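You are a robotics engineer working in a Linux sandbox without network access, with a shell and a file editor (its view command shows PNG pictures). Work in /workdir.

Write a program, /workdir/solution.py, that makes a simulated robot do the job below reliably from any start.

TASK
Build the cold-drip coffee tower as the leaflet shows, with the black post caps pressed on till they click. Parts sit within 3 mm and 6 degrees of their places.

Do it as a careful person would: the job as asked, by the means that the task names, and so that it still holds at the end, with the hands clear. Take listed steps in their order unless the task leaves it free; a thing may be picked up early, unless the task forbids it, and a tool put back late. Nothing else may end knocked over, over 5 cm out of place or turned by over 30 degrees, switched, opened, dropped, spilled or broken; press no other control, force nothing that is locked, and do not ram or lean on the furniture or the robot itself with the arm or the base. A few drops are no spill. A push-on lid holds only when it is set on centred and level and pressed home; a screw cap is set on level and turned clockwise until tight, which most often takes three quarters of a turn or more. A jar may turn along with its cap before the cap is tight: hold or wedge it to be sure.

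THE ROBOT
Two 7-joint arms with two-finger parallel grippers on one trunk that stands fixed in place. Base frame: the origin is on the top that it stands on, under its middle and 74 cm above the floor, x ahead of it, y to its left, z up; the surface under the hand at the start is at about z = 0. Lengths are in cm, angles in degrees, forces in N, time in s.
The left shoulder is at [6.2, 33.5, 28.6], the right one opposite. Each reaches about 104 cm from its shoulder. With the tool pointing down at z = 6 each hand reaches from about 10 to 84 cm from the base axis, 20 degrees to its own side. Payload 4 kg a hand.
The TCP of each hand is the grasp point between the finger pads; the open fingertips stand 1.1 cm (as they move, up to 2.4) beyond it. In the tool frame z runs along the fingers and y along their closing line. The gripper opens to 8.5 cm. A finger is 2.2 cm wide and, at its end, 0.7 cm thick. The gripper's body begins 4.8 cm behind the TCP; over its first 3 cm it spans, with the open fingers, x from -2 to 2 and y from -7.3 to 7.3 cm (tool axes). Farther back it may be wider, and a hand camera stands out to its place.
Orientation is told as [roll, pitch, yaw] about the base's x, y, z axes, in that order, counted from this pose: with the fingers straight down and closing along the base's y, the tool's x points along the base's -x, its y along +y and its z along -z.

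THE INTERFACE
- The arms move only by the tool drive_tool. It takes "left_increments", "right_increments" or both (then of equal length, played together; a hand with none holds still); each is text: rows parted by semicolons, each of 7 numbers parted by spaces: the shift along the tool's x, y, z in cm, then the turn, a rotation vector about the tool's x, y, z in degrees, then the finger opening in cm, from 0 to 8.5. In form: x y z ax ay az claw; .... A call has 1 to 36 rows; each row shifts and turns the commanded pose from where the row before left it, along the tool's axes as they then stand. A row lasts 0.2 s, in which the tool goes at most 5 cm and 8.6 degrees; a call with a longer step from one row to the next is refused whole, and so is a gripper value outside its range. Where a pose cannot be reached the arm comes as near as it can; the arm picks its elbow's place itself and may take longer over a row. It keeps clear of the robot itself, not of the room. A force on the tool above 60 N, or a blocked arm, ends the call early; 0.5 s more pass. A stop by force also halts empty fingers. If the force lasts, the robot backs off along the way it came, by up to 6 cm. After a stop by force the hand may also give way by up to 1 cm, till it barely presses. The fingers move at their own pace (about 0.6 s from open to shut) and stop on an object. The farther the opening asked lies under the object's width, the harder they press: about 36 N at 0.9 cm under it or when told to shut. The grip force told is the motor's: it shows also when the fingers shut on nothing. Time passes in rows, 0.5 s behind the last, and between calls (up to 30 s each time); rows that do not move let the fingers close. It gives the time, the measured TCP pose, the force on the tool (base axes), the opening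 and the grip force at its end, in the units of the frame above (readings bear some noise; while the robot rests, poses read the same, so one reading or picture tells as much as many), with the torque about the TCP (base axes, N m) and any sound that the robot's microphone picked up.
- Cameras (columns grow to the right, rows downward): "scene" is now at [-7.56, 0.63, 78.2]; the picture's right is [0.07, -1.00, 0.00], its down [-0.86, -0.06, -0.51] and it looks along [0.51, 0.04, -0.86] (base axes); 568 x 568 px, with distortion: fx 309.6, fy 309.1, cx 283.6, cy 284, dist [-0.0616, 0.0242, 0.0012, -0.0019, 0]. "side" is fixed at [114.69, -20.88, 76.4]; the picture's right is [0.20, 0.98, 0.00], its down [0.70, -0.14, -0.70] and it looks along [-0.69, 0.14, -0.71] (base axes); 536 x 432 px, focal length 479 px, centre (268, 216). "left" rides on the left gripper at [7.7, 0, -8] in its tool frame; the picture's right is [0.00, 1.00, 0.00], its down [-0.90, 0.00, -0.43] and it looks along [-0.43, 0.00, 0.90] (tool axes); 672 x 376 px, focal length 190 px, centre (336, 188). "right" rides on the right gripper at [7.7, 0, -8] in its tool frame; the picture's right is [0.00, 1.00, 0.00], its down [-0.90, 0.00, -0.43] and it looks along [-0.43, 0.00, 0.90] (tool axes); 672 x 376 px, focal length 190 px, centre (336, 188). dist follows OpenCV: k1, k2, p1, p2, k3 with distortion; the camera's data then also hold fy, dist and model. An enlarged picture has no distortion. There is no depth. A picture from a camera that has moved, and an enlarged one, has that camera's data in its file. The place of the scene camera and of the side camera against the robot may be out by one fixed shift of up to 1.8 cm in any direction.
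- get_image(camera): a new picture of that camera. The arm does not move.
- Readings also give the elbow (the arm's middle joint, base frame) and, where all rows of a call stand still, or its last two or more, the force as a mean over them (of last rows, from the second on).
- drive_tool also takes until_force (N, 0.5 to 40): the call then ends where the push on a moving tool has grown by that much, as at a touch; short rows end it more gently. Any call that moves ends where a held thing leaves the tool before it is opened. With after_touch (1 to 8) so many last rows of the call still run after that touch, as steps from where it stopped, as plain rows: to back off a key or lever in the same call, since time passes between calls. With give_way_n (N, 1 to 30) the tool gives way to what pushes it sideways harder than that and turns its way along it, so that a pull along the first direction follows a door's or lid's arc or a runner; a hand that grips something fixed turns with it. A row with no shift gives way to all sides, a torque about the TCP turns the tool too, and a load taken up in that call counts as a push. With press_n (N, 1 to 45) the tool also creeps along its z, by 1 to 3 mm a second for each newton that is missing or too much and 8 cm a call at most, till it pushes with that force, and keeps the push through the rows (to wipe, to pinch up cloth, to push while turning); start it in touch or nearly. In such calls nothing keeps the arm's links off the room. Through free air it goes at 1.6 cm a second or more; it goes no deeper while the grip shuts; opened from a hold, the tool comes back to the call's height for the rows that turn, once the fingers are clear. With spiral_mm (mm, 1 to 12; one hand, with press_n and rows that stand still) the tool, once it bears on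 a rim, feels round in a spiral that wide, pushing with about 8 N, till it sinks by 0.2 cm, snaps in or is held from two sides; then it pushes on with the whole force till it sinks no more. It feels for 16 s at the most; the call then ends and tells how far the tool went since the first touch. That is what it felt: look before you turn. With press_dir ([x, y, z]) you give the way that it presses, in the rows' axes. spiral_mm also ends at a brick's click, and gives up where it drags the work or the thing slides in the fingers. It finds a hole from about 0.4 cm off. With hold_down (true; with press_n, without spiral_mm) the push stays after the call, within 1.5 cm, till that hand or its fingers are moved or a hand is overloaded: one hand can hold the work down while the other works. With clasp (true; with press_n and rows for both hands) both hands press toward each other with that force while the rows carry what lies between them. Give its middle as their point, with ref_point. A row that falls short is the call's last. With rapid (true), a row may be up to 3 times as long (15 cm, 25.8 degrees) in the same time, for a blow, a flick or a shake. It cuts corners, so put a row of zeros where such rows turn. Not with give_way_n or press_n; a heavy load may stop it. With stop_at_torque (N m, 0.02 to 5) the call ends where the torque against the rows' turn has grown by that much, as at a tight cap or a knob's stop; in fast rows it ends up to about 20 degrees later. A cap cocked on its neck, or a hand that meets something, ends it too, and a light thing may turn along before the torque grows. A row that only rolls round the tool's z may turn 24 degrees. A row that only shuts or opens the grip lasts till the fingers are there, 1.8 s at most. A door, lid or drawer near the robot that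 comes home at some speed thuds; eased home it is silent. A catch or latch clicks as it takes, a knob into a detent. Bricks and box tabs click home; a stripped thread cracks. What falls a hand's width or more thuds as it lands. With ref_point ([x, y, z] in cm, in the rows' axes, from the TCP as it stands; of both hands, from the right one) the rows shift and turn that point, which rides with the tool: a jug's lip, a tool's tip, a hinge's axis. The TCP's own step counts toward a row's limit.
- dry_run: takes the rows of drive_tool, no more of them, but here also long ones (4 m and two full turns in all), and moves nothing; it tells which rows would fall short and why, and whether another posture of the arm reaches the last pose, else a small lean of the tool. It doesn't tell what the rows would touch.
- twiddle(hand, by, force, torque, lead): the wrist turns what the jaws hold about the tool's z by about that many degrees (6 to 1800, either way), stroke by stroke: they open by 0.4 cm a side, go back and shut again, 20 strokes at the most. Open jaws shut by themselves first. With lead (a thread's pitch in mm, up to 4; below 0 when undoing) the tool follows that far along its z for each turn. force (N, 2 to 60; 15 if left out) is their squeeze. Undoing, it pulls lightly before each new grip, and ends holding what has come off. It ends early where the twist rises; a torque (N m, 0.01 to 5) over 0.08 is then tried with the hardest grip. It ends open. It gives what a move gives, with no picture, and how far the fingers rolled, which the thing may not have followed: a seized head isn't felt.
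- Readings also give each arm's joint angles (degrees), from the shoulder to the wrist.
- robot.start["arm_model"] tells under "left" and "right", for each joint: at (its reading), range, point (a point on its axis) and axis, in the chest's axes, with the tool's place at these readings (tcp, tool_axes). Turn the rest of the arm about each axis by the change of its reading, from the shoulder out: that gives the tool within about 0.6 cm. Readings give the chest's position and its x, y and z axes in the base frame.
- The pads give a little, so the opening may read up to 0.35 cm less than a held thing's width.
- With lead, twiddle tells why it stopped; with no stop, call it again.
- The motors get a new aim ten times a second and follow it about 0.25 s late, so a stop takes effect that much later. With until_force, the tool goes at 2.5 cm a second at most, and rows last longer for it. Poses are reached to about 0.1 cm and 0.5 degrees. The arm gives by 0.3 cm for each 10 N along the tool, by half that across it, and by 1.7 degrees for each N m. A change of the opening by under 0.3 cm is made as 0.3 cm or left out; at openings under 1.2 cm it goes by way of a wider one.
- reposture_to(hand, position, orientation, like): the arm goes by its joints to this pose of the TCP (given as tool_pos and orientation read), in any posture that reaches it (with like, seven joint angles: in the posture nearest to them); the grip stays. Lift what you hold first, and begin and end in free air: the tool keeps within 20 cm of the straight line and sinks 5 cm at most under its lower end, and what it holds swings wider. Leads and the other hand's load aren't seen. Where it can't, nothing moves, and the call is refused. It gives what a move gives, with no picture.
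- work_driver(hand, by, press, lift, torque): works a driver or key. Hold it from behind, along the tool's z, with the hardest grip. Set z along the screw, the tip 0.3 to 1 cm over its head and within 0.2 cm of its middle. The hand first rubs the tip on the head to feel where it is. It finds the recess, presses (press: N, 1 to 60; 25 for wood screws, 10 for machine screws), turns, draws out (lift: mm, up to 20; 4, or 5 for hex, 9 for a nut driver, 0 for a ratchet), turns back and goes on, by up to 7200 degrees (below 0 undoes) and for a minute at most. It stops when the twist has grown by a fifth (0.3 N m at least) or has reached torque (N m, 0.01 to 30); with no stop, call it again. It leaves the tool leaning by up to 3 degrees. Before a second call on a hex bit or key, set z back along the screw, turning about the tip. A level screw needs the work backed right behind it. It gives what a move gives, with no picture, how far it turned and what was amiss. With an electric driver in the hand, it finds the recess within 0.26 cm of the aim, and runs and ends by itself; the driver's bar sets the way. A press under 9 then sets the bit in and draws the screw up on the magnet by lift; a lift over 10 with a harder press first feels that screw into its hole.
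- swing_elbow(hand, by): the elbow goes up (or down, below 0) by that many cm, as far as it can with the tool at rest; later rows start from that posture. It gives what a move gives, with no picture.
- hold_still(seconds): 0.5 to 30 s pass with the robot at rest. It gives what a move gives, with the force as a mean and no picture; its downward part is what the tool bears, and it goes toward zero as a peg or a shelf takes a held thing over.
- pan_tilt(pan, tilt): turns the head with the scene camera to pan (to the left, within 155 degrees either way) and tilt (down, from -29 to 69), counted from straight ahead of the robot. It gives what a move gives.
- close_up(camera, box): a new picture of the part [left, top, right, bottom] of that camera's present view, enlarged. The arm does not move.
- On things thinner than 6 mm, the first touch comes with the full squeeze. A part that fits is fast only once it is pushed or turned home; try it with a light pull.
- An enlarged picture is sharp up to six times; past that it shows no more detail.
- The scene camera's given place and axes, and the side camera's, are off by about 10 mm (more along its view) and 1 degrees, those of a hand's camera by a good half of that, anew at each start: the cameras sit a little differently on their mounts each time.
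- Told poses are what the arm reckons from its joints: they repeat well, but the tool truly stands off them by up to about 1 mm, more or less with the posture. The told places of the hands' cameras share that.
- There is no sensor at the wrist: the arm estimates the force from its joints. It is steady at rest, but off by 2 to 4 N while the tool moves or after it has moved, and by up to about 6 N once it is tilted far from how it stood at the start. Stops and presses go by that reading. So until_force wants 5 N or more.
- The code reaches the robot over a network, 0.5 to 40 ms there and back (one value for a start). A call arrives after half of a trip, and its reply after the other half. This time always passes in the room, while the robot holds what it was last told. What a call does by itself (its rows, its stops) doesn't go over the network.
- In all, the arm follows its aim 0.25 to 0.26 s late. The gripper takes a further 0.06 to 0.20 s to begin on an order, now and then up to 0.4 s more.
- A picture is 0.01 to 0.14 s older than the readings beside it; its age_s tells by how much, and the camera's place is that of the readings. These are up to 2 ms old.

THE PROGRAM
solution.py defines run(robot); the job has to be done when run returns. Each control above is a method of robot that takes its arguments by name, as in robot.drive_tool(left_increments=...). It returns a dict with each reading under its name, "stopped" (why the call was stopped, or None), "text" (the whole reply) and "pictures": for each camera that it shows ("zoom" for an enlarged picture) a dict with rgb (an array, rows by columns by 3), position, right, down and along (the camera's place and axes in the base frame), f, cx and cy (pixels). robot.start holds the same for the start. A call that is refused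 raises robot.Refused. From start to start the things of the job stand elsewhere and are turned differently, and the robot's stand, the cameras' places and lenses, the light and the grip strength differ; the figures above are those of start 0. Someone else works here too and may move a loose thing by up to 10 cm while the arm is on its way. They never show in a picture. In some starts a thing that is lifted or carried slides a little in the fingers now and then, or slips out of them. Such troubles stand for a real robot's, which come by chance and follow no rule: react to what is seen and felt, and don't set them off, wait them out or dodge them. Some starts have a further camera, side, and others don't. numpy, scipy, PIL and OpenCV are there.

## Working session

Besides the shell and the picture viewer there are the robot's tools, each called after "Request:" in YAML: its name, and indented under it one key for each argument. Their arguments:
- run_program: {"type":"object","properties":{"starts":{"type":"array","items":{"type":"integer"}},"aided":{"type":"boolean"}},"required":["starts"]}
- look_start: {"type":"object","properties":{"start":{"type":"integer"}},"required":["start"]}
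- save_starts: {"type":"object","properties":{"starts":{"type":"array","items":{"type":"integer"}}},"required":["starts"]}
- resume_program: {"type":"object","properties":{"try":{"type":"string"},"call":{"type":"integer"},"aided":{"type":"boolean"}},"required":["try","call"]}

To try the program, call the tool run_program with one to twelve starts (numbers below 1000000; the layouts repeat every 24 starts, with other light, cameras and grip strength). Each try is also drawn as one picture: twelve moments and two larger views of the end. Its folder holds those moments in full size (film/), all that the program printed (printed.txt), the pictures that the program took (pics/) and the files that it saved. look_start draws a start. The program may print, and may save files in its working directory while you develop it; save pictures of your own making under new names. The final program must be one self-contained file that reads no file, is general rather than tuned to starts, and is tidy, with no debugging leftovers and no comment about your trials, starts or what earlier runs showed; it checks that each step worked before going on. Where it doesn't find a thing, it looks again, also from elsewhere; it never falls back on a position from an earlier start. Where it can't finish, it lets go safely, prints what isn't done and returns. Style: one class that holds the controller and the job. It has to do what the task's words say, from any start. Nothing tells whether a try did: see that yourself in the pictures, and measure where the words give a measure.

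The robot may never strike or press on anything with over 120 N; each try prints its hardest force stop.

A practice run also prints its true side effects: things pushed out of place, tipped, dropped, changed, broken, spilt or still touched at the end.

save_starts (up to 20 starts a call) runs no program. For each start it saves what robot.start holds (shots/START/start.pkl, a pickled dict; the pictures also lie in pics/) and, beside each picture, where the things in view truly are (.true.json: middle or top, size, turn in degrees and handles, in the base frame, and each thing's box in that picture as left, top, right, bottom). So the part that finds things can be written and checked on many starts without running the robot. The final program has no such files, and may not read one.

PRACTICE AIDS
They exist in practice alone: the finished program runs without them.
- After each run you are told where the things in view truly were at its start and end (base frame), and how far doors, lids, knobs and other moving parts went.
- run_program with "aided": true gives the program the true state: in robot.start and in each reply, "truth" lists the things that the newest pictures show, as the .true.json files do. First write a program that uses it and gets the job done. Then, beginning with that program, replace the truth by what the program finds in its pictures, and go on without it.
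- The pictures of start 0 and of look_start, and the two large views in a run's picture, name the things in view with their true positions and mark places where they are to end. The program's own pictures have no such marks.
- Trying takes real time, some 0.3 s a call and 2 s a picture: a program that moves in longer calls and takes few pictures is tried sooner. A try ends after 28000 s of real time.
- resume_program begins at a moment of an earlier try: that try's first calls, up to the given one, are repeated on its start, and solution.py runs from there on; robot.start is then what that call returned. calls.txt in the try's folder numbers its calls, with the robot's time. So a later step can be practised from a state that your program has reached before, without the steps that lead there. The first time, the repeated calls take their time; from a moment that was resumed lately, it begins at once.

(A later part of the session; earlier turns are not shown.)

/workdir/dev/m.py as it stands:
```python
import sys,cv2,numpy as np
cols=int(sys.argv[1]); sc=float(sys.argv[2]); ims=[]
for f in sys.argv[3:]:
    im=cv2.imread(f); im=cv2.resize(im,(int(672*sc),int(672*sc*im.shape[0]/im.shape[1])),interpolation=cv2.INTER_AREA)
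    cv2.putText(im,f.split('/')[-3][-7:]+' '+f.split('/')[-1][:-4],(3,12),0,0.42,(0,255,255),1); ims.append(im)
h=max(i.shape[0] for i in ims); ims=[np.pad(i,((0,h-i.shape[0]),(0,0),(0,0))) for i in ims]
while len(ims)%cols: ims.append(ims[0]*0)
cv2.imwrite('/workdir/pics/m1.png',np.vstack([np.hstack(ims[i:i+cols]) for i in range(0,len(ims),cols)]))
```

Request:
run_program:
  starts: [218,219,220,221,238,239]

```text
start 218: the program ran to its end; ended at 860 s after 652 calls; force stops 0; side effects: none; picture: runs/042_start218/film.png
truly, at the start (base frame, cm): coffee tower base middle [46.4, 3.7, 1.3], turned 66.0 degrees; walnut post middle [44.5, -36.0, 7.8], turned 90.0 degrees; brass post middle [38.0, -33.3, 6.6], turned 90.0 degrees; walnut post middle [44.5, -30.5, 7.8], turned 90.0 degrees; brass post middle [38.0, -27.8, 6.6], turned 90.0 degrees; walnut post middle [44.5, -25.0, 7.8], turned 90.0 degrees; brass post middle [38.0, -22.3, 6.6], turned 90.0 degrees; walnut shelf middle [56.8, -30.9, 2.5], turned 90.0 degrees; maple shelf middle [54.2, -20.5, 2.5], turned 150.0 degrees; coffee carafe middle [57.6, 23.6, 5.2], turned 118.0 degrees; brewing cup middle [45.6, 34.5, 5.0], turned 89.0 degrees; steel filter middle [36.9, 14.5, 1.4], turned 178.0 degrees; brass dripper middle [46.8, 27.8, 3.2], turned -76.0 degrees; water funnel middle [51.5, 54.2, 4.4], turned -117.0 degrees; funnel lid middle [62.5, 49.2, 2.1], turned 133.0 degrees; post cap middle [45.0, -19.0, 2.3], turned 0.0 degrees
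truly, at the end (base frame, cm): coffee tower base middle [46.4, 3.7, 1.3], turned 66.0 degrees; walnut post middle [40.3, 6.4, 7.5], turned 172.0 degrees; brass post middle [40.4, 6.4, 18.7], turned 133.0 degrees; walnut post middle [47.0, -2.9, 7.5], turned 79.0 degrees; brass post middle [51.8, 7.6, 18.7], turned 71.0 degrees; walnut post middle [51.7, 7.6, 7.5], turned 126.0 degrees; brass post middle [47.1, -2.9, 18.7], turned 54.0 degrees; walnut shelf middle [46.5, 2.0, 12.2], turned -174.0 degrees; maple shelf middle [46.5, 2.1, 23.2], turned -174.0 degrees; coffee carafe middle [46.3, 3.7, 6.2], turned 105.0 degrees; brewing cup middle [46.4, 3.7, 14.9], turned 61.0 degrees; steel filter middle [46.3, 3.6, 16.7], turned 4.0 degrees; brass dripper middle [46.3, 3.7, 23.3], turned -100.0 degrees; water funnel middle [46.3, 3.6, 28.4], turned -164.0 degrees; funnel lid middle [46.4, 3.6, 33.6], turned 73.0 degrees; post cap middle [40.4, 6.4, 24.8], turned 45.0 degrees
The tower is built.

start 219: the program ran to its end; ended at 917 s after 696 calls; force stops 0; side effects: none; picture: runs/042_start219/film.png
truly, at the start (base frame, cm): coffee tower base middle [43.7, -1.7, 1.3], turned 84.0 degrees; walnut post middle [45.1, -45.7, 7.8], turned 92.0 degrees; brass post middle [38.5, -43.3, 6.6], turned 92.0 degrees; walnut post middle [44.9, -40.2, 7.8], turned 92.0 degrees; brass post middle [38.3, -37.8, 6.6], turned 92.0 degrees; walnut post middle [44.7, -34.7, 7.8], turned 92.0 degrees; brass post middle [38.1, -32.3, 6.6], turned 92.0 degrees; walnut shelf middle [57.3, -40.2, 2.5], turned 92.0 degrees; maple shelf middle [54.2, -29.9, 2.5], turned 152.0 degrees; coffee carafe middle [52.5, 14.5, 5.2], turned 0.0 degrees; brewing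 cup middle [48.0, 25.7, 5.0], turned 89.0 degrees; steel filter middle [39.0, 28.0, 4.8], turned 144.0 degrees; brass dripper middle [37.3, 15.1, 3.2], turned -179.0 degrees; water funnel middle [51.1, 41.5, 4.4], turned -95.0 degrees; funnel lid middle [61.5, 17.8, 2.8], turned 77.0 degrees; post cap middle [45.0, -28.7, 2.3], turned 2.0 degrees
truly, at the end (base frame, cm): coffee tower base middle [43.7, -1.7, 1.3], turned 84.0 degrees; walnut post middle [37.1, -1.0, 7.5], turned -161.0 degrees; brass post middle [37.2, -1.0, 18.7], turned 158.0 degrees; walnut post middle [46.3, -7.8, 7.5], turned -149.0 degrees; brass post middle [46.4, -7.8, 18.7], turned 177.0 degrees; walnut post middle [47.6, 3.6, 7.5], turned 152.0 degrees; brass post middle [47.6, 3.6, 18.7], turned 139.0 degrees; walnut shelf middle [44.4, -3.2, 12.2], turned 24.0 degrees; maple shelf middle [44.4, -3.2, 23.2], turned -156.0 degrees; coffee carafe middle [43.7, -1.7, 6.2], turned -26.0 degrees; brewing cup middle [43.8, -1.7, 14.9], turned 60.0 degrees; steel filter middle [43.8, -1.8, 16.7], turned 104.0 degrees; brass dripper middle [43.8, -1.7, 23.3], turned -170.0 degrees; water funnel middle [43.8, -1.7, 28.4], turned -150.0 degrees; funnel lid middle [43.7, -1.8, 33.6], turned 40.0 degrees; post cap middle [47.6, 3.6, 24.8], turned 92.0 degrees
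Setback at the walnut shelf: stopped in row 7 (right hand): the held thing left the tool; the commanded pose is now the measured one
The tower is built.

start 220: the program ran to its end; ended at 794 s after 599 calls; force stops 0; side effects: none; picture: runs/042_start220/film.png
truly, at the start (base frame, cm): coffee tower base middle [45.9, -8.0, 1.3], turned 114.0 degrees; walnut post middle [44.5, -46.0, 7.8], turned 90.0 degrees; brass post middle [38.0, -43.3, 6.6], turned 90.0 degrees; walnut post middle [44.5, -40.5, 7.8], turned 90.0 degrees; brass post middle [38.0, -37.8, 6.6], turned 90.0 degrees; walnut post middle [44.5, -35.0, 7.8], turned 90.0 degrees; brass post middle [38.0, -32.3, 6.6], turned 90.0 degrees; walnut shelf middle [56.8, -40.9, 2.5], turned 90.0 degrees; maple shelf middle [54.2, -30.5, 2.5], turned 150.0 degrees; coffee carafe middle [54.7, 16.5, 5.2], turned -88.0 degrees; brewing cup middle [47.0, 27.3, 5.0], turned 86.0 degrees; steel filter middle [39.4, 18.7, 4.8], turned 88.0 degrees; brass dripper middle [58.4, 26.0, 3.5], turned 86.0 degrees; water funnel middle [50.6, 37.0, 5.6], turned -101.0 degrees; funnel lid middle [66.4, 34.8, 2.5], turned -67.0 degrees; post cap middle [45.0, -29.0, 2.3], turned 0.0 degrees
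truly, at the end (base frame, cm): coffee tower base middle [45.9, -8.0, 1.3], turned 114.0 degrees; walnut post middle [39.9, -10.7, 7.5], turned -177.0 degrees; brass post middle [39.9, -10.7, 18.7], turned -171.0 degrees; walnut post middle [51.3, -11.8, 7.5], turned -176.0 degrees; brass post middle [46.6, -1.4, 18.7], turned 151.0 degrees; walnut post middle [46.6, -1.4, 7.5], turned 145.0 degrees; brass post middle [51.3, -11.8, 18.7], turned 59.0 degrees; walnut shelf middle [44.4, -8.7, 12.2], turned 114.0 degrees; maple shelf middle [47.3, -9.0, 23.2], turned -126.0 degrees; coffee carafe middle [45.9, -7.9, 6.2], turned -120.0 degrees; brewing cup middle [45.9, -8.0, 14.9], turned 15.0 degrees; steel filter middle [45.8, -8.1, 16.7], turned 51.0 degrees; brass dripper middle [46.0, -8.0, 23.3], turned 14.0 degrees; water funnel middle [46.0, -8.0, 28.4], turned -121.0 degrees; funnel lid middle [46.0, -8.0, 33.6], turned -111.0 degrees; post cap middle [39.9, -10.7, 24.8], turned 69.0 degrees
The tower is built.

start 221: the program ran to its end; ended at 878 s after 686 calls; force stops 0; side effects: none; picture: runs/042_start221/film.png
truly, at the start (base frame, cm): coffee tower base middle [43.2, -7.3, 1.3], turned 88.0 degrees; walnut post middle [44.5, -46.0, 7.8], turned 90.0 degrees; brass post middle [38.0, -43.3, 6.6], turned 90.0 degrees; walnut post middle [44.5, -40.5, 7.8], turned 90.0 degrees; brass post middle [38.0, -37.8, 6.6], turned 90.0 degrees; walnut post middle [44.5, -35.0, 7.8], turned 90.0 degrees; brass post middle [38.0, -32.3, 6.6], turned 90.0 degrees; walnut shelf middle [56.8, -40.9, 2.5], turned 90.0 degrees; maple shelf middle [54.2, -30.5, 2.5], turned 150.0 degrees; coffee carafe middle [38.8, 9.4, 4.6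], turned 89.0 degrees; brewing cup middle [47.0, 25.5, 5.0], turned 90.0 degrees; steel filter middle [54.1, 23.4, 4.8], turned 154.0 degrees; brass dripper middle [39.6, 17.7, 3.2], turned -10.0 degrees; water funnel middle [45.0, 44.0, 4.4], turned 23.0 degrees; funnel lid middle [58.2, 36.7, 2.8], turned 67.0 degrees; post cap middle [45.0, -29.0, 2.3], turned 0.0 degrees
truly, at the end (base frame, cm): coffee tower base middle [43.2, -7.3, 1.3], turned 88.0 degrees; walnut post middle [36.6, -7.1, 7.5], turned -163.0 degrees; brass post middle [46.7, -1.7, 18.7], turned -170.0 degrees; walnut post middle [46.3, -13.1, 7.5], turned 168.0 degrees; brass post middle [36.7, -7.1, 18.7], turned -172.0 degrees; walnut post middle [46.7, -1.7, 7.5], turned 126.0 degrees; brass post middle [46.3, -13.1, 18.7], turned 119.0 degrees; walnut shelf middle [41.5, -7.3, 12.2], turned 88.0 degrees; maple shelf middle [44.0, -8.8, 23.2], turned -152.0 degrees; coffee carafe middle [43.2, -7.3, 6.2], turned 105.0 degrees; brewing cup middle [43.1, -7.3, 14.9], turned 59.0 degrees; steel filter middle [43.2, -7.2, 16.7], turned 105.0 degrees; brass dripper middle [43.2, -7.3, 23.3], turned -17.0 degrees; water funnel middle [43.3, -7.3, 28.4], turned -55.0 degrees; funnel lid middle [43.3, -7.3, 33.6], turned 1.0 degrees; post cap middle [46.7, -1.7, 24.8], turned -4.0 degrees
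Setback at the post cap: stopped in row 11 (right hand): the held thing left the tool; the commanded pose is now the measured one
The tower is built.

start 238: the program ran to its end; ended at 838 s after 621 calls; force stops 0; side effects: none; picture: runs/042_start238/film.png
truly, at the start (base frame, cm): coffee tower base middle [43.1, -8.3, 1.3], turned 89.0 degrees; walnut post middle [44.5, -46.0, 7.8], turned 90.0 degrees; brass post middle [38.0, -43.3, 6.6], turned 90.0 degrees; walnut post middle [44.5, -40.5, 7.8], turned 90.0 degrees; brass post middle [38.0, -37.8, 6.6], turned 90.0 degrees; walnut post middle [44.5, -35.0, 7.8], turned 90.0 degrees; brass post middle [38.0, -32.3, 6.6], turned 90.0 degrees; walnut shelf middle [56.8, -40.9, 2.5], turned 90.0 degrees; maple shelf middle [54.2, -30.5, 2.5], turned 150.0 degrees; coffee carafe middle [43.4, 16.7, 5.2], turned 68.0 degrees; brewing cup middle [47.0, 25.5, 5.0], turned 90.0 degrees; steel filter middle [56.4, 13.2, 4.8], turned -172.0 degrees; brass dripper middle [45.3, 8.1, 2.0], turned -68.0 degrees; water funnel middle [51.0, 34.1, 5.6], turned 87.0 degrees; funnel lid middle [47.8, 42.9, 1.6], turned 110.0 degrees; post cap middle [45.0, -29.0, 2.3], turned 0.0 degrees
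truly, at the end (base frame, cm): coffee tower base middle [43.1, -8.3, 1.3], turned 89.0 degrees; walnut post middle [36.5, -8.2, 7.5], turned -155.0 degrees; brass post middle [46.5, -2.7, 18.7], turned -174.0 degrees; walnut post middle [46.3, -14.1, 7.5], turned 156.0 degrees; brass post middle [36.6, -8.2, 18.7], turned -171.0 degrees; walnut post middle [46.5, -2.7, 7.5], turned 117.0 degrees; brass post middle [46.3, -14.1, 18.7], turned 112.0 degrees; walnut shelf middle [41.4, -8.3, 12.2], turned 89.0 degrees; maple shelf middle [43.9, -9.8, 23.2], turned -151.0 degrees; coffee carafe middle [43.1, -8.4, 6.2], turned 40.0 degrees; brewing cup middle [43.1, -8.4, 14.9], turned 24.0 degrees; steel filter middle [43.1, -8.5, 16.7], turned 158.0 degrees; brass dripper middle [43.1, -8.4, 23.3], turned -166.0 degrees; water funnel middle [43.1, -8.3, 28.4], turned 60.0 degrees; funnel lid middle [43.1, -8.4, 33.6], turned 55.0 degrees; post cap middle [46.5, -2.7, 24.8], turned 140.0 degrees
The tower is built.

start 239: the program ran to its end; ended at 830 s after 608 calls; force stops 0; side effects: none; picture: runs/042_start239/film.png
truly, at the start (base frame, cm): coffee tower base middle [44.1, -6.7, 1.3], turned 124.0 degrees; walnut post middle [70.8, -36.0, 7.8], turned 137.0 degrees; brass post middle [64.4, -38.9, 6.6], turned 137.0 degrees; walnut post middle [66.8, -32.3, 7.8], turned 137.0 degrees; brass post middle [60.4, -35.2, 6.6], turned 137.0 degrees; walnut post middle [62.8, -28.5, 7.8], turned 137.0 degrees; brass post middle [56.4, -31.5, 6.6], turned 137.0 degrees; walnut shelf middle [75.5, -23.5, 2.5], turned 137.0 degrees; maple shelf middle [66.1, -18.4, 2.5], turned -163.0 degrees; coffee carafe middle [30.1, 2.3, 4.7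], turned 111.0 degrees; brewing cup middle [22.3, 16.2, 5.0], turned 135.0 degrees; steel filter middle [33.9, 16.6, 4.8], turned 16.0 degrees; brass dripper middle [28.7, 28.3, 2.6], turned -12.0 degrees; water funnel middle [20.0, 34.0, 4.4], turned -42.0 degrees; funnel lid middle [9.3, 16.5, 2.8], turned -26.0 degrees; post cap middle [58.7, -24.1, 2.3], turned 47.0 degrees
truly, at the end (base frame, cm): coffee tower base middle [44.1, -6.7, 1.3], turned 124.0 degrees; walnut post middle [43.6, -0.1, 7.5], turned -169.0 degrees; brass post middle [50.1, -9.6, 18.7], turned 167.0 degrees; walnut post middle [50.0, -9.6, 7.5], turned 179.0 degrees; brass post middle [38.6, -10.4, 18.7], turned -178.0 degrees; walnut post middle [38.6, -10.4, 7.5], turned -173.0 degrees; brass post middle [43.6, 0.0, 18.7], turned -164.0 degrees; walnut shelf middle [42.7, -7.6, 12.2], turned 124.0 degrees; maple shelf middle [45.6, -7.3, 23.2], turned -116.0 degrees; coffee carafe middle [44.1, -6.7, 6.2], turned 112.0 degrees; brewing cup middle [44.0, -6.7, 14.9], turned 172.0 degrees; steel filter middle [44.1, -6.7, 16.7], turned -5.0 degrees; brass dripper middle [44.1, -6.7, 23.3], turned 78.0 degrees; water funnel middle [44.1, -6.7, 28.4], turned 13.0 degrees; funnel lid middle [44.0, -6.7, 33.6], turned 123.0 degrees; post cap middle [50.1, -9.6, 24.8], turned 40.0 degrees
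The tower is built.
```

```bash
cd /workdir; python3 dev/caps.py 042_start218:46.4,3.7,66 042_start219:43.7,-1.7,84 042_start220:45.9,-8.0,114 042_start221:43.2,-7.3,88 042_start238:43.1,-8.3,89 042_start239:44.1,-6.7,124; cat dev/caps.py
```

```text
"""last picture of each try that takes in all three caps; args: run:x,y,turn of the base"""
import sys,glob,json,os,subprocess,numpy as np
files=[]
for a in sys.argv[1:]:
    run,xy=a.split(':'); x,y,t=[float(v) for v in xy.split(',')]; a=np.radians(t+90+np.arange(3)*120)
    caps=np.array([x,y,24.3])+6.6*np.c_[np.cos(a),np.sin(a),np.zeros(3)]
    for f in sorted(glob.glob(f'/workdir/runs/{run}/pics/*_zoom.json'),key=lambda f:-int(os.path.basename(f).split('_')[0])):
        j=json.load(open(f)); L=(caps-j['position'])@np.array([j['right'],j['down'],j['along']]).T
        p=j['f']*L[:,:2]/L[:,2:]+(j['cx'],j['cy'])
        if (L[:,2]>3).all() and ((p>12)&(p<(660,364))).all() and np.ptp(p[:,0])>170: files.append(f[:-5]+'.png'); break
subprocess.run(['python3','/workdir/dev/m.py','3','0.7',*files])
```

View /workdir/pics/m1.png

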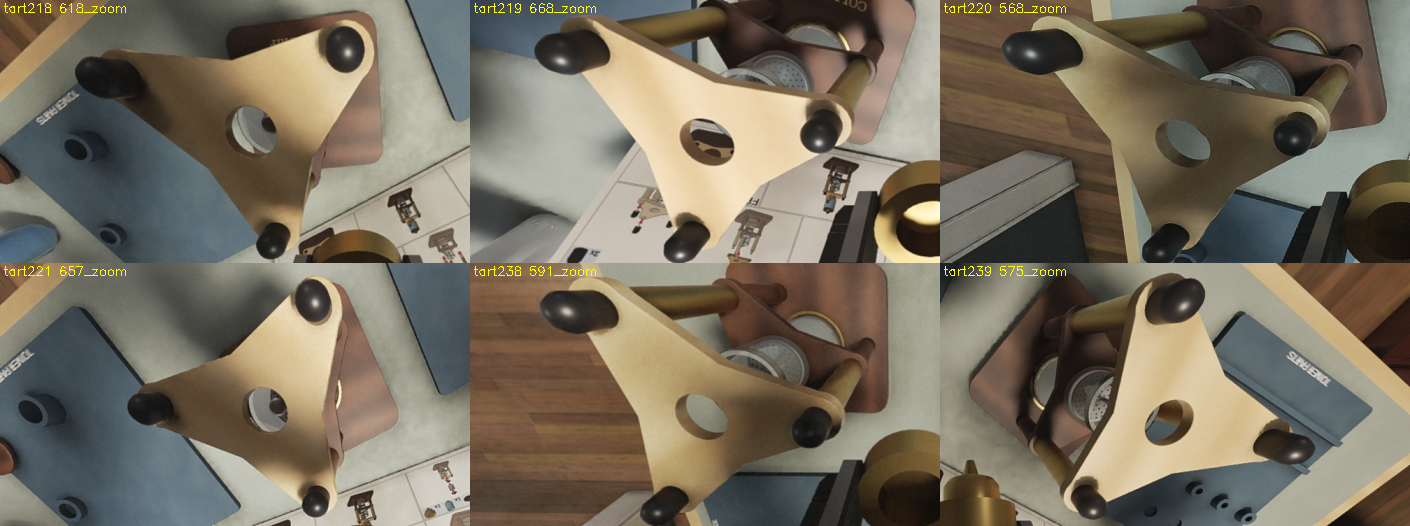

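Request:
run_program:
  starts: [222,223,224,240,241,262]

```text
start 222: the program ran to its end; ended at 808 s after 603 calls; force stops 0; side effects: none; picture: runs/043_start222/film.png
truly, at the start (base frame, cm): coffee tower base middle [46.4, -4.4, 1.3], turned 90.0 degrees; walnut post middle [44.5, -46.0, 7.8], turned 90.0 degrees; brass post middle [38.0, -43.3, 6.6], turned 90.0 degrees; walnut post middle [44.5, -40.5, 7.8], turned 90.0 degrees; brass post middle [38.0, -37.8, 6.6], turned 90.0 degrees; walnut post middle [44.5, -35.0, 7.8], turned 90.0 degrees; brass post middle [38.0, -32.3, 6.6], turned 90.0 degrees; walnut shelf middle [56.8, -40.9, 2.5], turned 90.0 degrees; maple shelf middle [54.2, -30.5, 2.5], turned 150.0 degrees; coffee carafe middle [37.5, 9.0, 4.5], turned 179.0 degrees; brewing cup middle [48.3, 25.1, 5.0], turned 85.0 degrees; steel filter middle [58.4, 8.5, 4.2], turned -50.0 degrees; brass dripper middle [59.8, 0.3, 2.0], turned 13.0 degrees; water funnel middle [47.4, 44.4, 2.9], turned 172.0 degrees; funnel lid middle [61.2, 35.8, 2.8], turned -35.0 degrees; post cap middle [45.0, -29.0, 2.3], turned 0.0 degrees
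truly, at the end (base frame, cm): coffee tower base middle [46.4, -4.4, 1.3], turned 90.0 degrees; walnut post middle [39.8, -4.3, 7.5], turned -166.0 degrees; brass post middle [49.7, -10.1, 18.7], turned 132.0 degrees; walnut post middle [49.7, -10.1, 7.5], turned 146.0 degrees; brass post middle [49.7, 1.3, 18.7], turned -164.0 degrees; walnut post middle [49.7, 1.3, 7.5], turned 146.0 degrees; brass post middle [39.8, -4.3, 18.7], turned 133.0 degrees; walnut shelf middle [44.7, -4.4, 12.2], turned 90.0 degrees; maple shelf middle [47.2, -5.9, 23.2], turned -151.0 degrees; coffee carafe middle [46.4, -4.3, 6.2], turned -176.0 degrees; brewing cup middle [46.4, -4.4, 14.9], turned 49.0 degrees; steel filter middle [46.5, -4.3, 16.7], turned -49.0 degrees; brass dripper middle [46.4, -4.5, 23.3], turned 10.0 degrees; water funnel middle [46.4, -4.5, 28.4], turned 12.0 degrees; funnel lid middle [46.4, -4.5, 33.6], turned -60.0 degrees; post cap middle [49.7, 1.3, 24.8], turned 50.0 degrees
The tower is built.

start 223: the program ran to its end; ended at 876 s after 680 calls; force stops 0; side effects: none; picture: runs/043_start223/film.png
truly, at the start (base frame, cm): coffee tower base middle [39.7, -0.9, 1.3], turned 93.0 degrees; walnut post middle [39.5, -41.0, 7.8], turned 90.0 degrees; brass post middle [33.0, -38.3, 6.6], turned 90.0 degrees; walnut post middle [39.5, -35.5, 7.8], turned 90.0 degrees; brass post middle [33.0, -32.8, 6.6], turned 90.0 degrees; walnut post middle [39.5, -30.0, 7.8], turned 90.0 degrees; brass post middle [33.0, -27.3, 6.6], turned 90.0 degrees; walnut shelf middle [51.8, -35.9, 2.5], turned 90.0 degrees; maple shelf middle [49.2, -25.5, 2.5], turned 150.0 degrees; coffee carafe middle [36.0, 19.4, 5.2], turned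 -31.0 degrees; brewing cup middle [44.1, 29.7, 5.0], turned 88.0 degrees; steel filter middle [52.5, 23.4, 4.8], turned 69.0 degrees; brass dripper middle [37.6, 29.9, 3.2], turned 91.0 degrees; water funnel middle [46.2, 49.0, 4.4], turned 10.0 degrees; funnel lid middle [57.7, 11.8, 1.6], turned 47.0 degrees; post cap middle [40.0, -24.0, 2.3], turned 0.0 degrees
truly, at the end (base frame, cm): coffee tower base middle [39.7, -0.9, 1.3], turned 93.0 degrees; walnut post middle [33.2, -1.3, 7.5], turned -159.0 degrees; brass post middle [33.2, -1.3, 18.7], turned -157.0 degrees; walnut post middle [43.3, -6.5, 7.5], turned -137.0 degrees; brass post middle [43.4, -6.5, 18.7], turned 122.0 degrees; walnut post middle [42.7, 4.9, 7.5], turned 136.0 degrees; brass post middle [42.8, 4.9, 18.7], turned 77.0 degrees; walnut shelf middle [38.1, -1.0, 12.2], turned 93.0 degrees; maple shelf middle [40.7, -2.3, 23.2], turned -147.0 degrees; coffee carafe middle [39.8, -0.9, 6.2], turned -50.0 degrees; brewing cup middle [39.8, -0.9, 14.9], turned 49.0 degrees; steel filter middle [39.9, -0.9, 16.7], turned 44.0 degrees; brass dripper middle [39.8, -0.9, 23.3], turned 101.0 degrees; water funnel middle [39.8, -0.9, 28.4], turned 165.0 degrees; funnel lid middle [39.8, -0.9, 33.6], turned 25.0 degrees; post cap middle [42.8, 4.9, 24.8], turned -15.0 degrees
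Setback at the water funnel: the water funnel has been moved
The tower is built.

start 224: the program ran to its end; ended at 855 s after 642 calls; force stops 0; side effects: none; picture: runs/043_start224/film.png
truly, at the start (base frame, cm): coffee tower base middle [44.3, 6.2, 1.3], turned 93.0 degrees; walnut post middle [44.4, -36.2, 7.8], turned 89.0 degrees; brass post middle [38.0, -33.4, 6.6], turned 89.0 degrees; walnut post middle [44.5, -30.7, 7.8], turned 89.0 degrees; brass post middle [38.1, -27.9, 6.6], turned 89.0 degrees; walnut post middle [44.6, -25.2, 7.8], turned 89.0 degrees; brass post middle [38.2, -22.4, 6.6], turned 89.0 degrees; walnut shelf middle [56.9, -31.4, 2.5], turned 89.0 degrees; maple shelf middle [54.4, -20.9, 2.5], turned 149.0 degrees; coffee carafe middle [36.6, 22.2, 5.2], turned -47.0 degrees; brewing cup middle [47.3, 35.0, 5.0], turned 87.0 degrees; steel filter middle [57.7, 21.9, 4.8], turned -139.0 degrees; brass dripper middle [54.9, 30.1, 3.2], turned -53.0 degrees; water funnel middle [56.2, 46.0, 5.6], turned 158.0 degrees; funnel lid middle [66.7, 41.1, 2.4], turned 31.0 degrees; post cap middle [45.2, -19.2, 2.3], turned -1.0 degrees
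truly, at the end (base frame, cm): coffee tower base middle [44.3, 6.2, 1.3], turned 93.0 degrees; walnut post middle [37.8, 5.9, 7.5], turned -159.0 degrees; brass post middle [48.0, 0.7, 18.7], turned 142.0 degrees; walnut post middle [47.9, 0.7, 7.5], turned 102.0 degrees; brass post middle [37.8, 5.9, 18.7], turned 73.0 degrees; walnut post middle [47.3, 12.1, 7.5], turned 116.0 degrees; brass post middle [47.4, 12.0, 18.7], turned 73.0 degrees; walnut shelf middle [42.7, 6.1, 12.2], turned 93.0 degrees; maple shelf middle [45.2, 4.8, 23.2], turned -147.0 degrees; coffee carafe middle [44.3, 6.2, 6.2], turned -50.0 degrees; brewing cup middle [44.3, 6.3, 14.9], turned 54.0 degrees; steel filter middle [44.3, 6.2, 16.7], turned 76.0 degrees; brass dripper middle [44.3, 6.3, 23.3], turned -120.0 degrees; water funnel middle [44.3, 6.2, 28.4], turned 114.0 degrees; funnel lid middle [44.3, 6.3, 33.6], turned -14.0 degrees; post cap middle [37.8, 5.9, 24.8], turned 8.0 degrees
The tower is built.

start 240: the program ran to its end; ended at 1248 s after 981 calls; force stops 0; side effects: none; picture: runs/043_start240/film.png
truly, at the start (base frame, cm): coffee tower base middle [40.2, -8.0, 1.3], turned 129.0 degrees; walnut post middle [71.1, -36.4, 7.8], turned 135.0 degrees; brass post middle [64.6, -39.1, 6.6], turned 135.0 degrees; walnut post middle [67.2, -32.5, 7.8], turned 135.0 degrees; brass post middle [60.7, -35.2, 6.6], turned 135.0 degrees; walnut post middle [63.3, -28.7, 7.8], turned 135.0 degrees; brass post middle [56.8, -31.3, 6.6], turned 135.0 degrees; walnut shelf middle [76.2, -24.1, 2.5], turned 135.0 degrees; maple shelf middle [67.0, -18.6, 2.5], turned -165.0 degrees; coffee carafe middle [27.9, 9.7, 5.2], turned -56.0 degrees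; brewing cup middle [22.2, 19.1, 5.0], turned 139.0 degrees; steel filter middle [44.8, 11.2, 3.6], turned -170.0 degrees; brass dripper middle [22.2, 3.4, 3.2], turned -180.0 degrees; water funnel middle [12.6, 13.8, 5.6], turned -171.0 degrees; funnel lid middle [23.6, 38.8, 2.8], turned 110.0 degrees; post cap middle [59.4, -24.1, 2.3], turned 45.0 degrees
truly, at the end (base frame, cm): coffee tower base middle [40.2, -8.0, 1.3], turned 129.0 degrees; walnut post middle [39.2, -1.5, 7.5], turned 179.0 degrees; brass post middle [46.5, -10.4, 18.7], turned 167.0 degrees; walnut post middle [46.4, -10.4, 7.5], turned -169.0 degrees; brass post middle [35.1, -12.1, 18.7], turned 174.0 degrees; walnut post middle [35.1, -12.1, 7.5], turned -177.0 degrees; brass post middle [39.2, -1.5, 18.7], turned -169.0 degrees; walnut shelf middle [41.8, -8.6, 12.2], turned -111.0 degrees; maple shelf middle [41.8, -8.6, 23.2], turned -111.0 degrees; coffee carafe middle [40.2, -8.0, 6.2], turned -60.0 degrees; brewing cup middle [40.3, -8.0, 14.9], turned 138.0 degrees; steel filter middle [40.3, -8.1, 16.7], turned 150.0 degrees; brass dripper middle [40.2, -8.0, 23.3], turned -24.0 degrees; water funnel middle [40.1, -8.0, 28.4], turned -53.0 degrees; funnel lid middle [40.1, -8.0, 33.6], turned -83.0 degrees; post cap middle [46.5, -10.4, 24.8], turned 119.0 degrees
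Setback at the walnut shelf: stopped in row 7 (right hand): the held thing left the tool; the commanded pose is now the measured one
Setback at the maple shelf: the maple shelf is not in the fingers
Setback at the brass dripper: stopped in row 4 (right hand): the held thing left the tool; the commanded pose is now the measured one
Setback at the brass dripper: stopped in row 4 (left hand): the held thing left the tool; the commanded pose is now the measured one
The tower is built.

start 241: the program ran to its end; ended at 904 s after 702 calls; force stops 0; side effects: none; picture: runs/043_start241/film.png
truly, at the start (base frame, cm): coffee tower base middle [45.6, -7.8, 1.3], turned 105.0 degrees; walnut post middle [44.5, -46.0, 7.8], turned 90.0 degrees; brass post middle [38.0, -43.3, 6.6], turned 90.0 degrees; walnut post middle [44.5, -40.5, 7.8], turned 90.0 degrees; brass post middle [38.0, -37.8, 6.6], turned 90.0 degrees; walnut post middle [44.5, -35.0, 7.8], turned 90.0 degrees; brass post middle [38.0, -32.3, 6.6], turned 90.0 degrees; walnut shelf middle [56.8, -40.9, 2.5], turned 90.0 degrees; maple shelf middle [54.2, -30.5, 2.5], turned 150.0 degrees; coffee carafe middle [52.8, 18.8, 5.2], turned 111.0 degrees; brewing cup middle [47.5, 27.7, 5.0], turned 95.0 degrees; steel filter middle [35.5, 17.0, 4.8], turned 175.0 degrees; brass dripper middle [54.1, 28.5, 3.2], turned -173.0 degrees; water funnel middle [64.4, 36.1, 5.6], turned 118.0 degrees; funnel lid middle [65.1, 4.1, 1.6], turned 140.0 degrees; post cap middle [45.0, -29.0, 2.3], turned 0.0 degrees
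truly, at the end (base frame, cm): coffee tower base middle [45.6, -7.8, 1.3], turned 105.0 degrees; walnut post middle [39.2, -9.5, 7.5], turned -180.0 degrees; brass post middle [47.4, -1.4, 18.7], turned -162.0 degrees; walnut post middle [50.3, -12.4, 7.5], turned 163.0 degrees; brass post middle [39.3, -9.5, 18.7], turned -176.0 degrees; walnut post middle [47.3, -1.4, 7.5], turned 122.0 degrees; brass post middle [50.3, -12.4, 18.7], turned 114.0 degrees; walnut shelf middle [44.0, -8.3, 12.2], turned 105.0 degrees; maple shelf middle [46.8, -8.9, 23.2], turned -135.0 degrees; coffee carafe middle [45.5, -7.7, 6.2], turned 76.0 degrees; brewing cup middle [45.6, -7.8, 14.9], turned 74.0 degrees; steel filter middle [45.6, -7.7, 16.7], turned 141.0 degrees; brass dripper middle [45.6, -7.8, 23.3], turned 180.0 degrees; water funnel middle [45.6, -7.7, 28.4], turned 39.0 degrees; funnel lid middle [45.6, -7.7, 33.6], turned 127.0 degrees; post cap middle [47.4, -1.4, 24.8], turned 10.0 degrees
Setback at the brewing cup: the brewing cup has gone from its place
The tower is built.

start 262: the program ran to its end; ended at 808 s after 609 calls; force stops 0; side effects: none; picture: runs/043_start262/film.png
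truly, at the start (base frame, cm): coffee tower base middle [43.1, -8.3, 1.3], turned 89.0 degrees; walnut post middle [44.5, -46.0, 7.8], turned 90.0 degrees; brass post middle [38.0, -43.3, 6.6], turned 90.0 degrees; walnut post middle [44.5, -40.5, 7.8], turned 90.0 degrees; brass post middle [38.0, -37.8, 6.6], turned 90.0 degrees; walnut post middle [44.5, -35.0, 7.8], turned 90.0 degrees; brass post middle [38.0, -32.3, 6.6], turned 90.0 degrees; walnut shelf middle [56.8, -40.9, 2.5], turned 90.0 degrees; maple shelf middle [54.2, -30.5, 2.5], turned 150.0 degrees; coffee carafe middle [43.4, 16.7, 5.2], turned 68.0 degrees; brewing cup middle [47.0, 25.5, 5.0], turned 90.0 degrees; steel filter middle [56.4, 13.2, 4.8], turned -172.0 degrees; brass dripper middle [45.3, 8.1, 2.0], turned -68.0 degrees; water funnel middle [51.0, 34.1, 5.6], turned 87.0 degrees; funnel lid middle [47.8, 42.9, 1.6], turned 110.0 degrees; post cap middle [45.0, -29.0, 2.3], turned 0.0 degrees
truly, at the end (base frame, cm): coffee tower base middle [43.1, -8.3, 1.3], turned 89.0 degrees; walnut post middle [36.5, -8.2, 7.5], turned -171.0 degrees; brass post middle [46.3, -14.1, 18.7], turned 132.0 degrees; walnut post middle [46.3, -14.1, 7.5], turned 141.0 degrees; brass post middle [46.5, -2.6, 18.7], turned 174.0 degrees; walnut post middle [46.5, -2.6, 7.5], turned 116.0 degrees; brass post middle [36.5, -8.2, 18.7], turned 131.0 degrees; walnut shelf middle [41.5, -8.2, 12.2], turned 89.0 degrees; maple shelf middle [43.9, -9.7, 23.2], turned -151.0 degrees; coffee carafe middle [43.1, -8.2, 6.2], turned 45.0 degrees; brewing cup middle [43.2, -8.3, 14.9], turned 15.0 degrees; steel filter middle [43.1, -8.4, 16.7], turned 149.0 degrees; brass dripper middle [43.1, -8.3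, 23.3], turned -164.0 degrees; water funnel middle [43.2, -8.3, 28.4], turned 55.0 degrees; funnel lid middle [43.2, -8.4, 33.6], turned 70.0 degrees; post cap middle [46.5, -2.6, 24.8], turned 79.0 degrees
The tower is built.
```

```bash
cd /workdir; python3 dev/caps.py 043_start222:46.4,-4.4,90 043_start223:39.7,-0.9,93 043_start224:44.3,6.2,93 043_start240:40.2,-8.0,129 043_start241:45.6,-7.8,105 043_start262:43.1,-8.3,89; cmp solution.py dev/solution_v8.py && echo same; ls runs/043_start240 | head; for d in runs/042_* runs/043_*; do echo -n "$d clicks: "; grep -ci click $d/calls.txt; done; head -5 runs/043_start240/calls.txt
```

```text
same
calls.txt
film
film.png
pics
printed.txt
solution.py
runs/042_start218 clicks: 0
runs/042_start219 clicks: 0
runs/042_start220 clicks: 0
runs/042_start221 clicks: 0
runs/042_start238 clicks: 0
runs/042_start239 clicks: 0
runs/043_start222 clicks: 0
runs/043_start223 clicks: 0
runs/043_start224 clicks: 0
runs/043_start240 clicks: 0
runs/043_start241 clicks: 0
runs/043_start262 clicks: 0
1 1.8 s drive_tool
2 9.3 s reposture_to
3 10.7 s drive_tool
4 19.2 s reposture_to
5 20.7 s drive_tool
```

View /workdir/pics/m1.png

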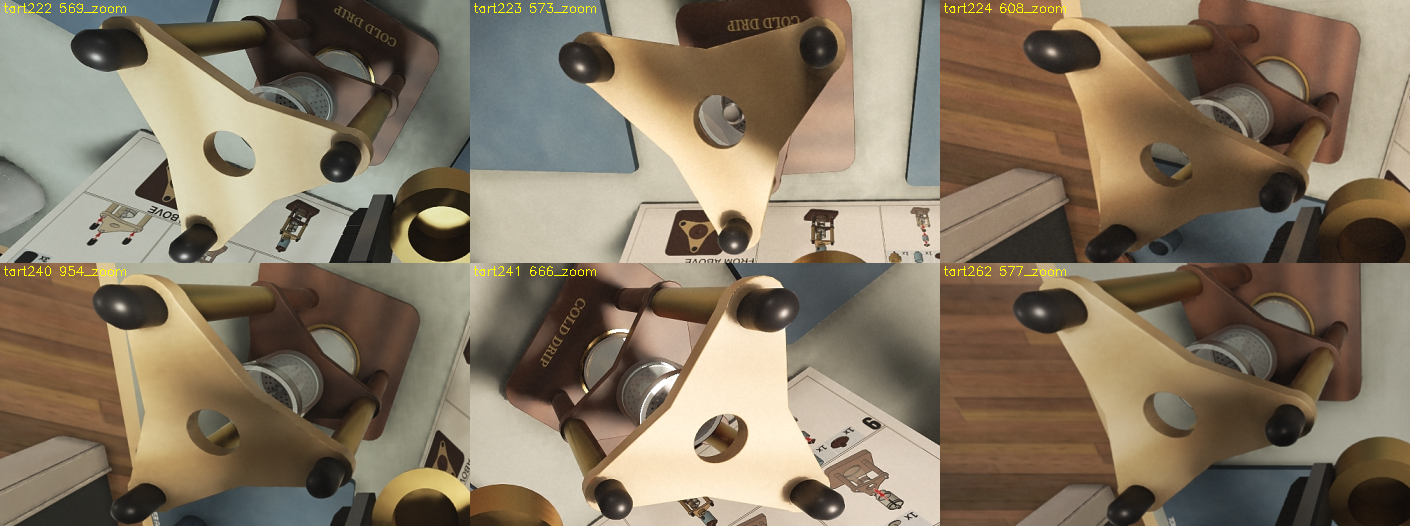

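View /workdir/runs/043_start240/film.png

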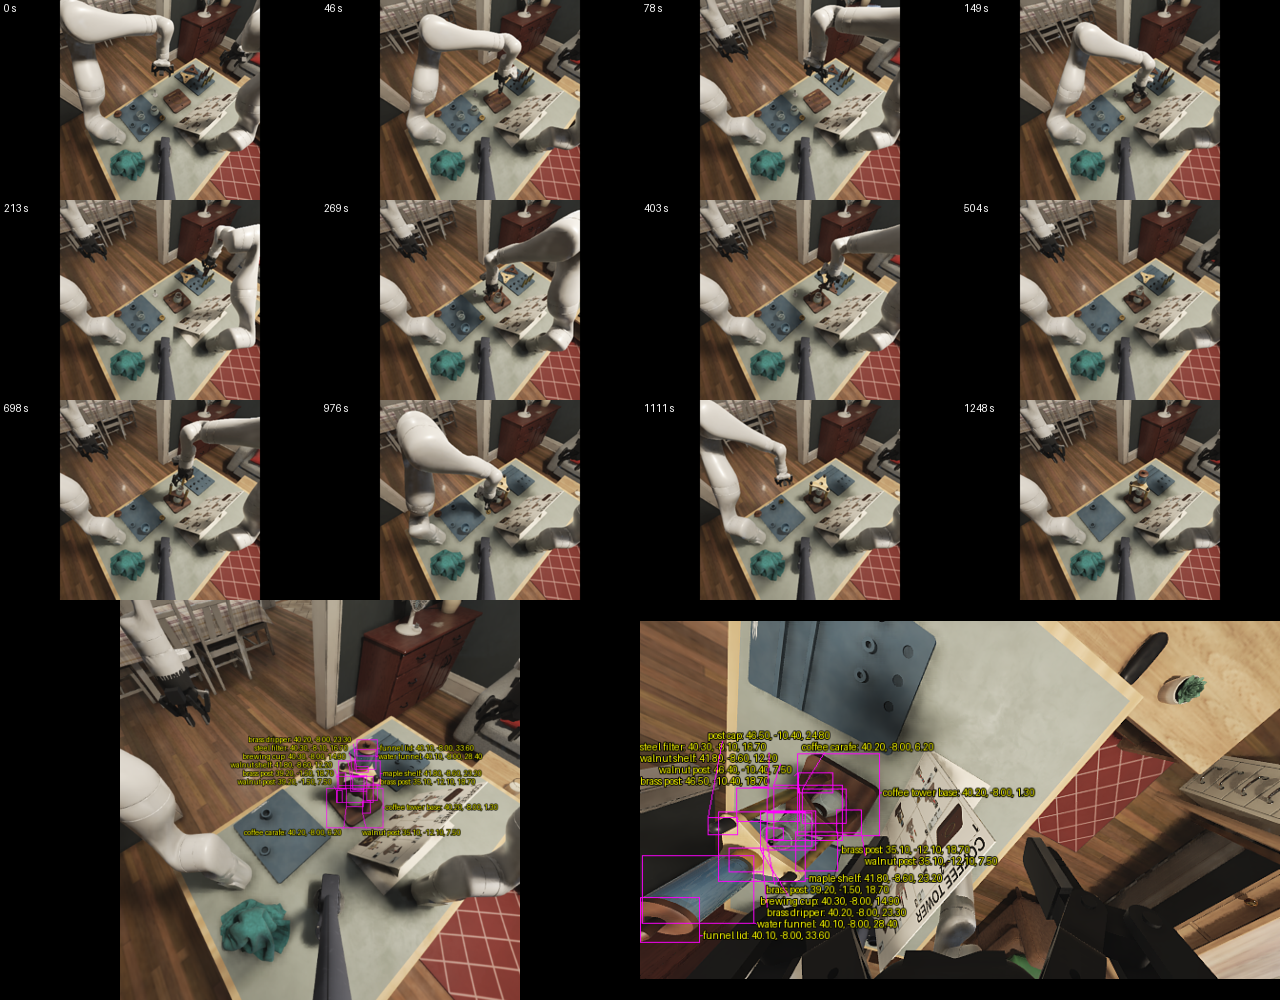

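```bash
cd /workdir; sed -n 1,17p solution.py; echo ...; grep -n '#' solution.py | head -30; echo ...; grep -niE 'trial|debug|earlier run|start [0-9]|pickle|json|imwrite|truth|\.save|TODO' solution.py; echo ...; grep -n 'print(' solution.py; echo ...; grep -n -i -B3 -A8 'click' solution.py | sed -n 1,110p; tail -62 solution.py
```

```text
"""Build the cold-drip coffee tower that the leaflet shows.

Every part is found by matching its edges in the hand cameras' pictures, which
are first calibrated on the tower's base. A part is measured again in the
fingers, lowered onto its seat by touch, and checked there before the next one.
Lengths are in cm, angles in degrees, forces in N; a pose is a 4 x 4 matrix.
"""
from collections import Counter, namedtuple
from types import SimpleNamespace as Record

import cv2
import numpy as np
from numpy.lib.stride_tricks import sliding_window_view
from scipy.spatial import Delaunay, cKDTree
from scipy.spatial.transform import Rotation


...
18:# ------------------------------------------------------------------ geometry
131:# ------------------------------------------------------------ the kit's parts
132:#
133:# A shape holds a part's edges for matching, its skin for keeping clear of it,
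134:# the tint of its core (a hue is told by its warmth and its yellowness) and its
135:# handles: the point between the pads, the width there, how far the fingertips
136:# may go past that point, and the room that the open fingers leave on each side.
345:# -------------------------------------------------------------- edge matching
533:# ------------------------------------------------------------------ searching
798:# ------------------------------------------------------------------- planning
1032:# -------------------------------------------------------------------- the job
1051:# Raised where a step does not work out and has to be begun anew.
1080:    # Readings and moves
1207:    # Pictures
1264:    # Finding things
1479:    # Handling
1807:    # Setbacks and the whole job
...
...
1851:                print(f"Setback at the {step.shape.name}: {setback}")
1862:            print(f"Setback at the end: {setback}")
1869:        print("Not built in: " + ", ".join(missing) if missing else "The tower is built.")
...
295-    """
296-    def step(shape, on, spot, depth, over=()):
297-        steps.append(Record(shape=shape, on=on, spot=spot, depth=depth, covers=[*on, *over],
298:                            part=None, clicked=False))
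299-        return steps[-1]
300-
301-    steps, ground = [], Record(part=base)
302-    carafe = step(CARAFE, [ground], 2.3 * Z, 0.4)
303-    walnut = [step(WALNUT_POST, [ground], spot + Z, 1.3) for spot in POST_PLACES]
304-    lower = step(WALNUT_SHELF, walnut, 10.7 * Z, 2.2, over=[carafe])
305-    cup = step(CUP, [lower], -0.6 * Z, 1.6)
306-    sieve = step(FILTER, [cup], 2.02 * Z, 5.6)
--
333-
334-
335-def is_done(step):
336:    return step.part is not None and (step.clicked or step.shape is not CAP)
337-
338-
339-def is_home(part, step):
340-    """Whether a part sits in the step's place."""
341-    miss = (part.pose - aligned(part.shape, seat_of(step), part.pose))[:3]
342-    return np.linalg.norm(miss[:, 3]) < SEATED and np.linalg.norm(miss[:, :3], 2) < np.radians(4)
343-
344-
--
1039-SURVEY_AREA = np.array([(2, -12), (86, 66)])
1040-GLIMPSED, FOUND, SURE, CERTAIN = 0.18, 0.27, 0.38, 0.45
1041-FOUND_CLOSE, SURE_CLOSE = 0.4, 0.62
1042:TOUCH_FORCE, DRAG_FORCE, SEAT_FORCES, CLICK_FORCES = 8, 7, (15, 25), (25, 35, 45, 45)
1043-ARM_GIVE = 0.03
1044-LAST_SHOVE = 1.6
1045-PLAY = 0.06
1046-CAST_SHARE = 0.85
1047-AWKWARD, WORTH_A_SHIFT = 18, 8
1048-EASY_REACH = 66
1049-SETBACKS_PER_STEP, SHIFTS_PER_PART = 11, 5
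1050-
--
1104-        return True
1105-
1106-    def listen(self):
1107:        """Note the click of the cap whose turn it is."""
1108-        step = self.next_step()
1109:        if step and step.shape is CAP and any(word in str(self.reading.get("heard")) for word in ("snap", "click")):
1110:            step.clicked = True
1111-
1112-    def move(self, hand, poses, pace=3.6, **options):
1113-        """Go through the poses at so many cm a row, slowing down at corners."""
1114-        rows, last, last_way = [], self.tool(hand), np.zeros(3)
1115-        for pose in poses:
1116-            step, way = inverse(last) @ pose, (pose - last)[:3, 3]
1117-            twist = turn_of(step[:3, :3])
1118-            count = int(np.ceil(max(np.linalg.norm(way), np.linalg.norm(twist) / 2.2) / pace - 0.01))
--
1482-        return next((step for step in self.steps if not is_done(step)), None)
1483-
1484-    def exposed(self):
1485:        """The steps whose parts are built in, but neither covered nor clicked fast."""
1486:        return [step for step in self.steps if step.part and not step.clicked
1487-                and not any(other.part and among(step, other.covers) for other in self.steps)]
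1488-
1489-    def doubt(self, step):
1490-        """Count a step's part as loose again, if it is exposed."""
1491-        if among(step, self.exposed()):
1492-            self.loose.append(step.part)
1493-            step.part = None
1494-
--
1701-        A part that has slid in the fingers is lowered till its seat is felt.
1702-        """
1703-        def sticks(height):
1704:            return not step.clicked and self.height_over(hand, step) > height
1705-
1706-        slid = np.linalg.norm((hand.held @ hand.grip.tool)[:3, 3])
1707-        self.feel_down(hand, self.height_over(hand, step) + 3 * SEATED * (slid > 0.6))
1708-        if step.shape is CAP and self.holds(hand):
1709-            self.press_down(hand, SEAT_FORCES[0])
1710-        for spiral in ({}, {"spiral_mm": 4}):
1711-            if sticks(SEATED * 2 / 3):
1712-                self.measure_load(hand)
1713-            if sticks(SEATED if spiral or step.shape is CAP else SEATED * 2 / 3):
1714-                self.press_down(hand, force, **spiral)
1715:        if not step.clicked and (abs(self.height_over(hand, step)) > SEATED or not self.holds(hand)):
1716-            self.measure_load(hand)
1717:        return step.clicked or -2 * SEATED <= self.height_over(hand, step) <= SEATED
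1718-
1719-    def put(self, hand, step):
1720-        """Seat the hand's load, at the second go with more force, and let go of it."""
1721-        part, like = hand.load, self.hold_at(hand, seat_of(step))
1722-        if like is None:
1723-            raise Setback(f"the {part.shape.name} cannot be seated from this grip")
1724-        self.clear_way(hand)
1725-        try:
--
1742-        seen = self.relocate(part, views, 0.8)
1743-        if seen and not is_home(part, step):
1744-            self.measure_bearers(hand, step, self.tool(hand))
1745:        if not step.clicked and not (seen and is_home(part, step)):
1746-            self.doubt(step)
1747-            raise Setback(f"the {part.shape.name} does not sit in its place")
1748-
1749-    def nearer_hand(self, part):
1750-        """The empty hand that is nearer to a part, with its way cleared."""
1751-        hand = min((hand for hand in self.hands if not hand.load),
1752-                   key=lambda hand: np.linalg.norm(part.pose[:3, 3] - hand.shoulder))
1753-        self.clear_way(hand)
--
1758-        hand = self.nearer_hand(step.part)
1759-        self.check(hand, step, self.upright(hand, place(step.part.pose, Z * (step.shape.height + 5))))
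            if not self.holds(hand):
                hand.load = None
            if not self.is_parked(hand):
                self.rise(hand, 4, 1.2)
            self.park(hand)
            if not hand.load:
                hand.opening = 8.5

    def empty_hands(self):
        """Set down what the hands hold on bare spots of the table."""
        for hand in self.hands:
            if hand.load:
                self.set_down(hand, [*self.free_rests(hand.load, [hand]), hand.load.pose])
                self.park(hand)

    def recover(self, step, attempt):
        """After a setback, find out anew where things are and that the tower is still whole."""
        self.withdraw()
        usable = [hand.load.shape is step.shape and self.measure_load(hand) for hand in self.hands if hand.load]
        if attempt % 2 == 0 or not all(usable):
            self.empty_hands()
        self.survey(max(attempt - 1, 0))
        for built in self.exposed():
            self.inspect(built)

    def build(self):
        """Work through the leaflet, beginning a step anew after each setback."""
        setbacks, troubled = Counter(), False
        while (step := self.next_step()) and setbacks[id(step)] <= SETBACKS_PER_STEP:
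            attempt = setbacks[id(step)]
            try:
                if not self.fixed:
                    self.get_ready(attempt)
                elif troubled:
                    self.recover(step, attempt)
                else:
                    self.build_in(step)
                troubled = False
            except (Setback, self.robot.Refused) as setback:
                print(f"Setback at the {step.shape.name}: {setback}")
                setbacks[id(step)] += 1
                troubled = True
        self.finish()

    def finish(self):
        """Leave the hands empty and clear, and tell what isn't done."""
        try:
            self.withdraw()
            self.empty_hands()
        except (Setback, self.robot.Refused) as setback:
            print(f"Setback at the end: {setback}")
        for hand in self.hands:
            if hand.load:
                self.feel_down(hand, self.tool(hand)[2, 3])
                self.let_go(hand, Record(shape=hand.load.shape, pose=self.tool(hand) @ hand.held))
                self.rise(hand, PARKING[2] - self.tool(hand)[2, 3])
        missing = [step.shape.name for step in self.steps if not is_done(step)]
        print("Not built in: " + ", ".join(missing) if missing else "The tower is built.")


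def run(robot):
    TowerBuilder(robot).build()
```

```bash
cd /workdir; for d in runs/*; do [ -f $d/solution.py ] && [ $(wc -l < $d/solution.py) -gt 200 ] && echo "$d $(md5sum < $d/solution.py | cut -c1-6) | $(tail -1 $d/printed.txt 2>/dev/null | cut -c1-110)"; done; md5sum solution.py | cut -c1-6
```

```text
runs/021_start43 275814 | Not built in: brass post, maple shelf, post cap, post cap, post cap, brass dripper, water funnel, funnel lid
runs/021_start44 275814 | The tower is built.
runs/021_start45 275814 | The tower is built.
runs/038_start200 e79c6d | The tower is built.
runs/038_start201 e79c6d | The tower is built.
runs/038_start202 e79c6d | The tower is built.
runs/038_start203 e79c6d | The tower is built.
runs/038_start204 e79c6d | The tower is built.
runs/038_start205 e79c6d | The tower is built.
runs/039_start206 e79c6d | The tower is built.
runs/039_start207 e79c6d | The tower is built.
runs/039_start208 e79c6d | The tower is built.
runs/039_start209 e79c6d | The tower is built.
runs/039_start210 e79c6d | The tower is built.
runs/039_start211 e79c6d | The tower is built.
runs/041_start212 5c6baf | The tower is built.
runs/041_start213 5c6baf | The tower is built.
runs/041_start214 5c6baf | Not built in: walnut shelf, brewing cup, steel filter, brass post, brass post, brass post, maple shelf, post c
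runs/041_start215 5c6baf | Not built in: steel filter, brass post, brass post, brass post, maple shelf, post cap, post cap, post cap, bra
runs/041_start217 5c6baf | The tower is built.
runs/042_start218 2ba1e3 | The tower is built.
runs/042_start219 2ba1e3 | The tower is built.
runs/042_start220 2ba1e3 | The tower is built.
runs/042_start221 2ba1e3 | The tower is built.
runs/042_start238 2ba1e3 | The tower is built.
runs/042_start239 2ba1e3 | The tower is built.
runs/043_start222 2ba1e3 | The tower is built.
runs/043_start223 2ba1e3 | The tower is built.
runs/043_start224 2ba1e3 | The tower is built.
runs/043_start240 2ba1e3 | The tower is built.
runs/043_start241 2ba1e3 | The tower is built.
runs/043_start262 2ba1e3 | The tower is built.
2ba1e3
```

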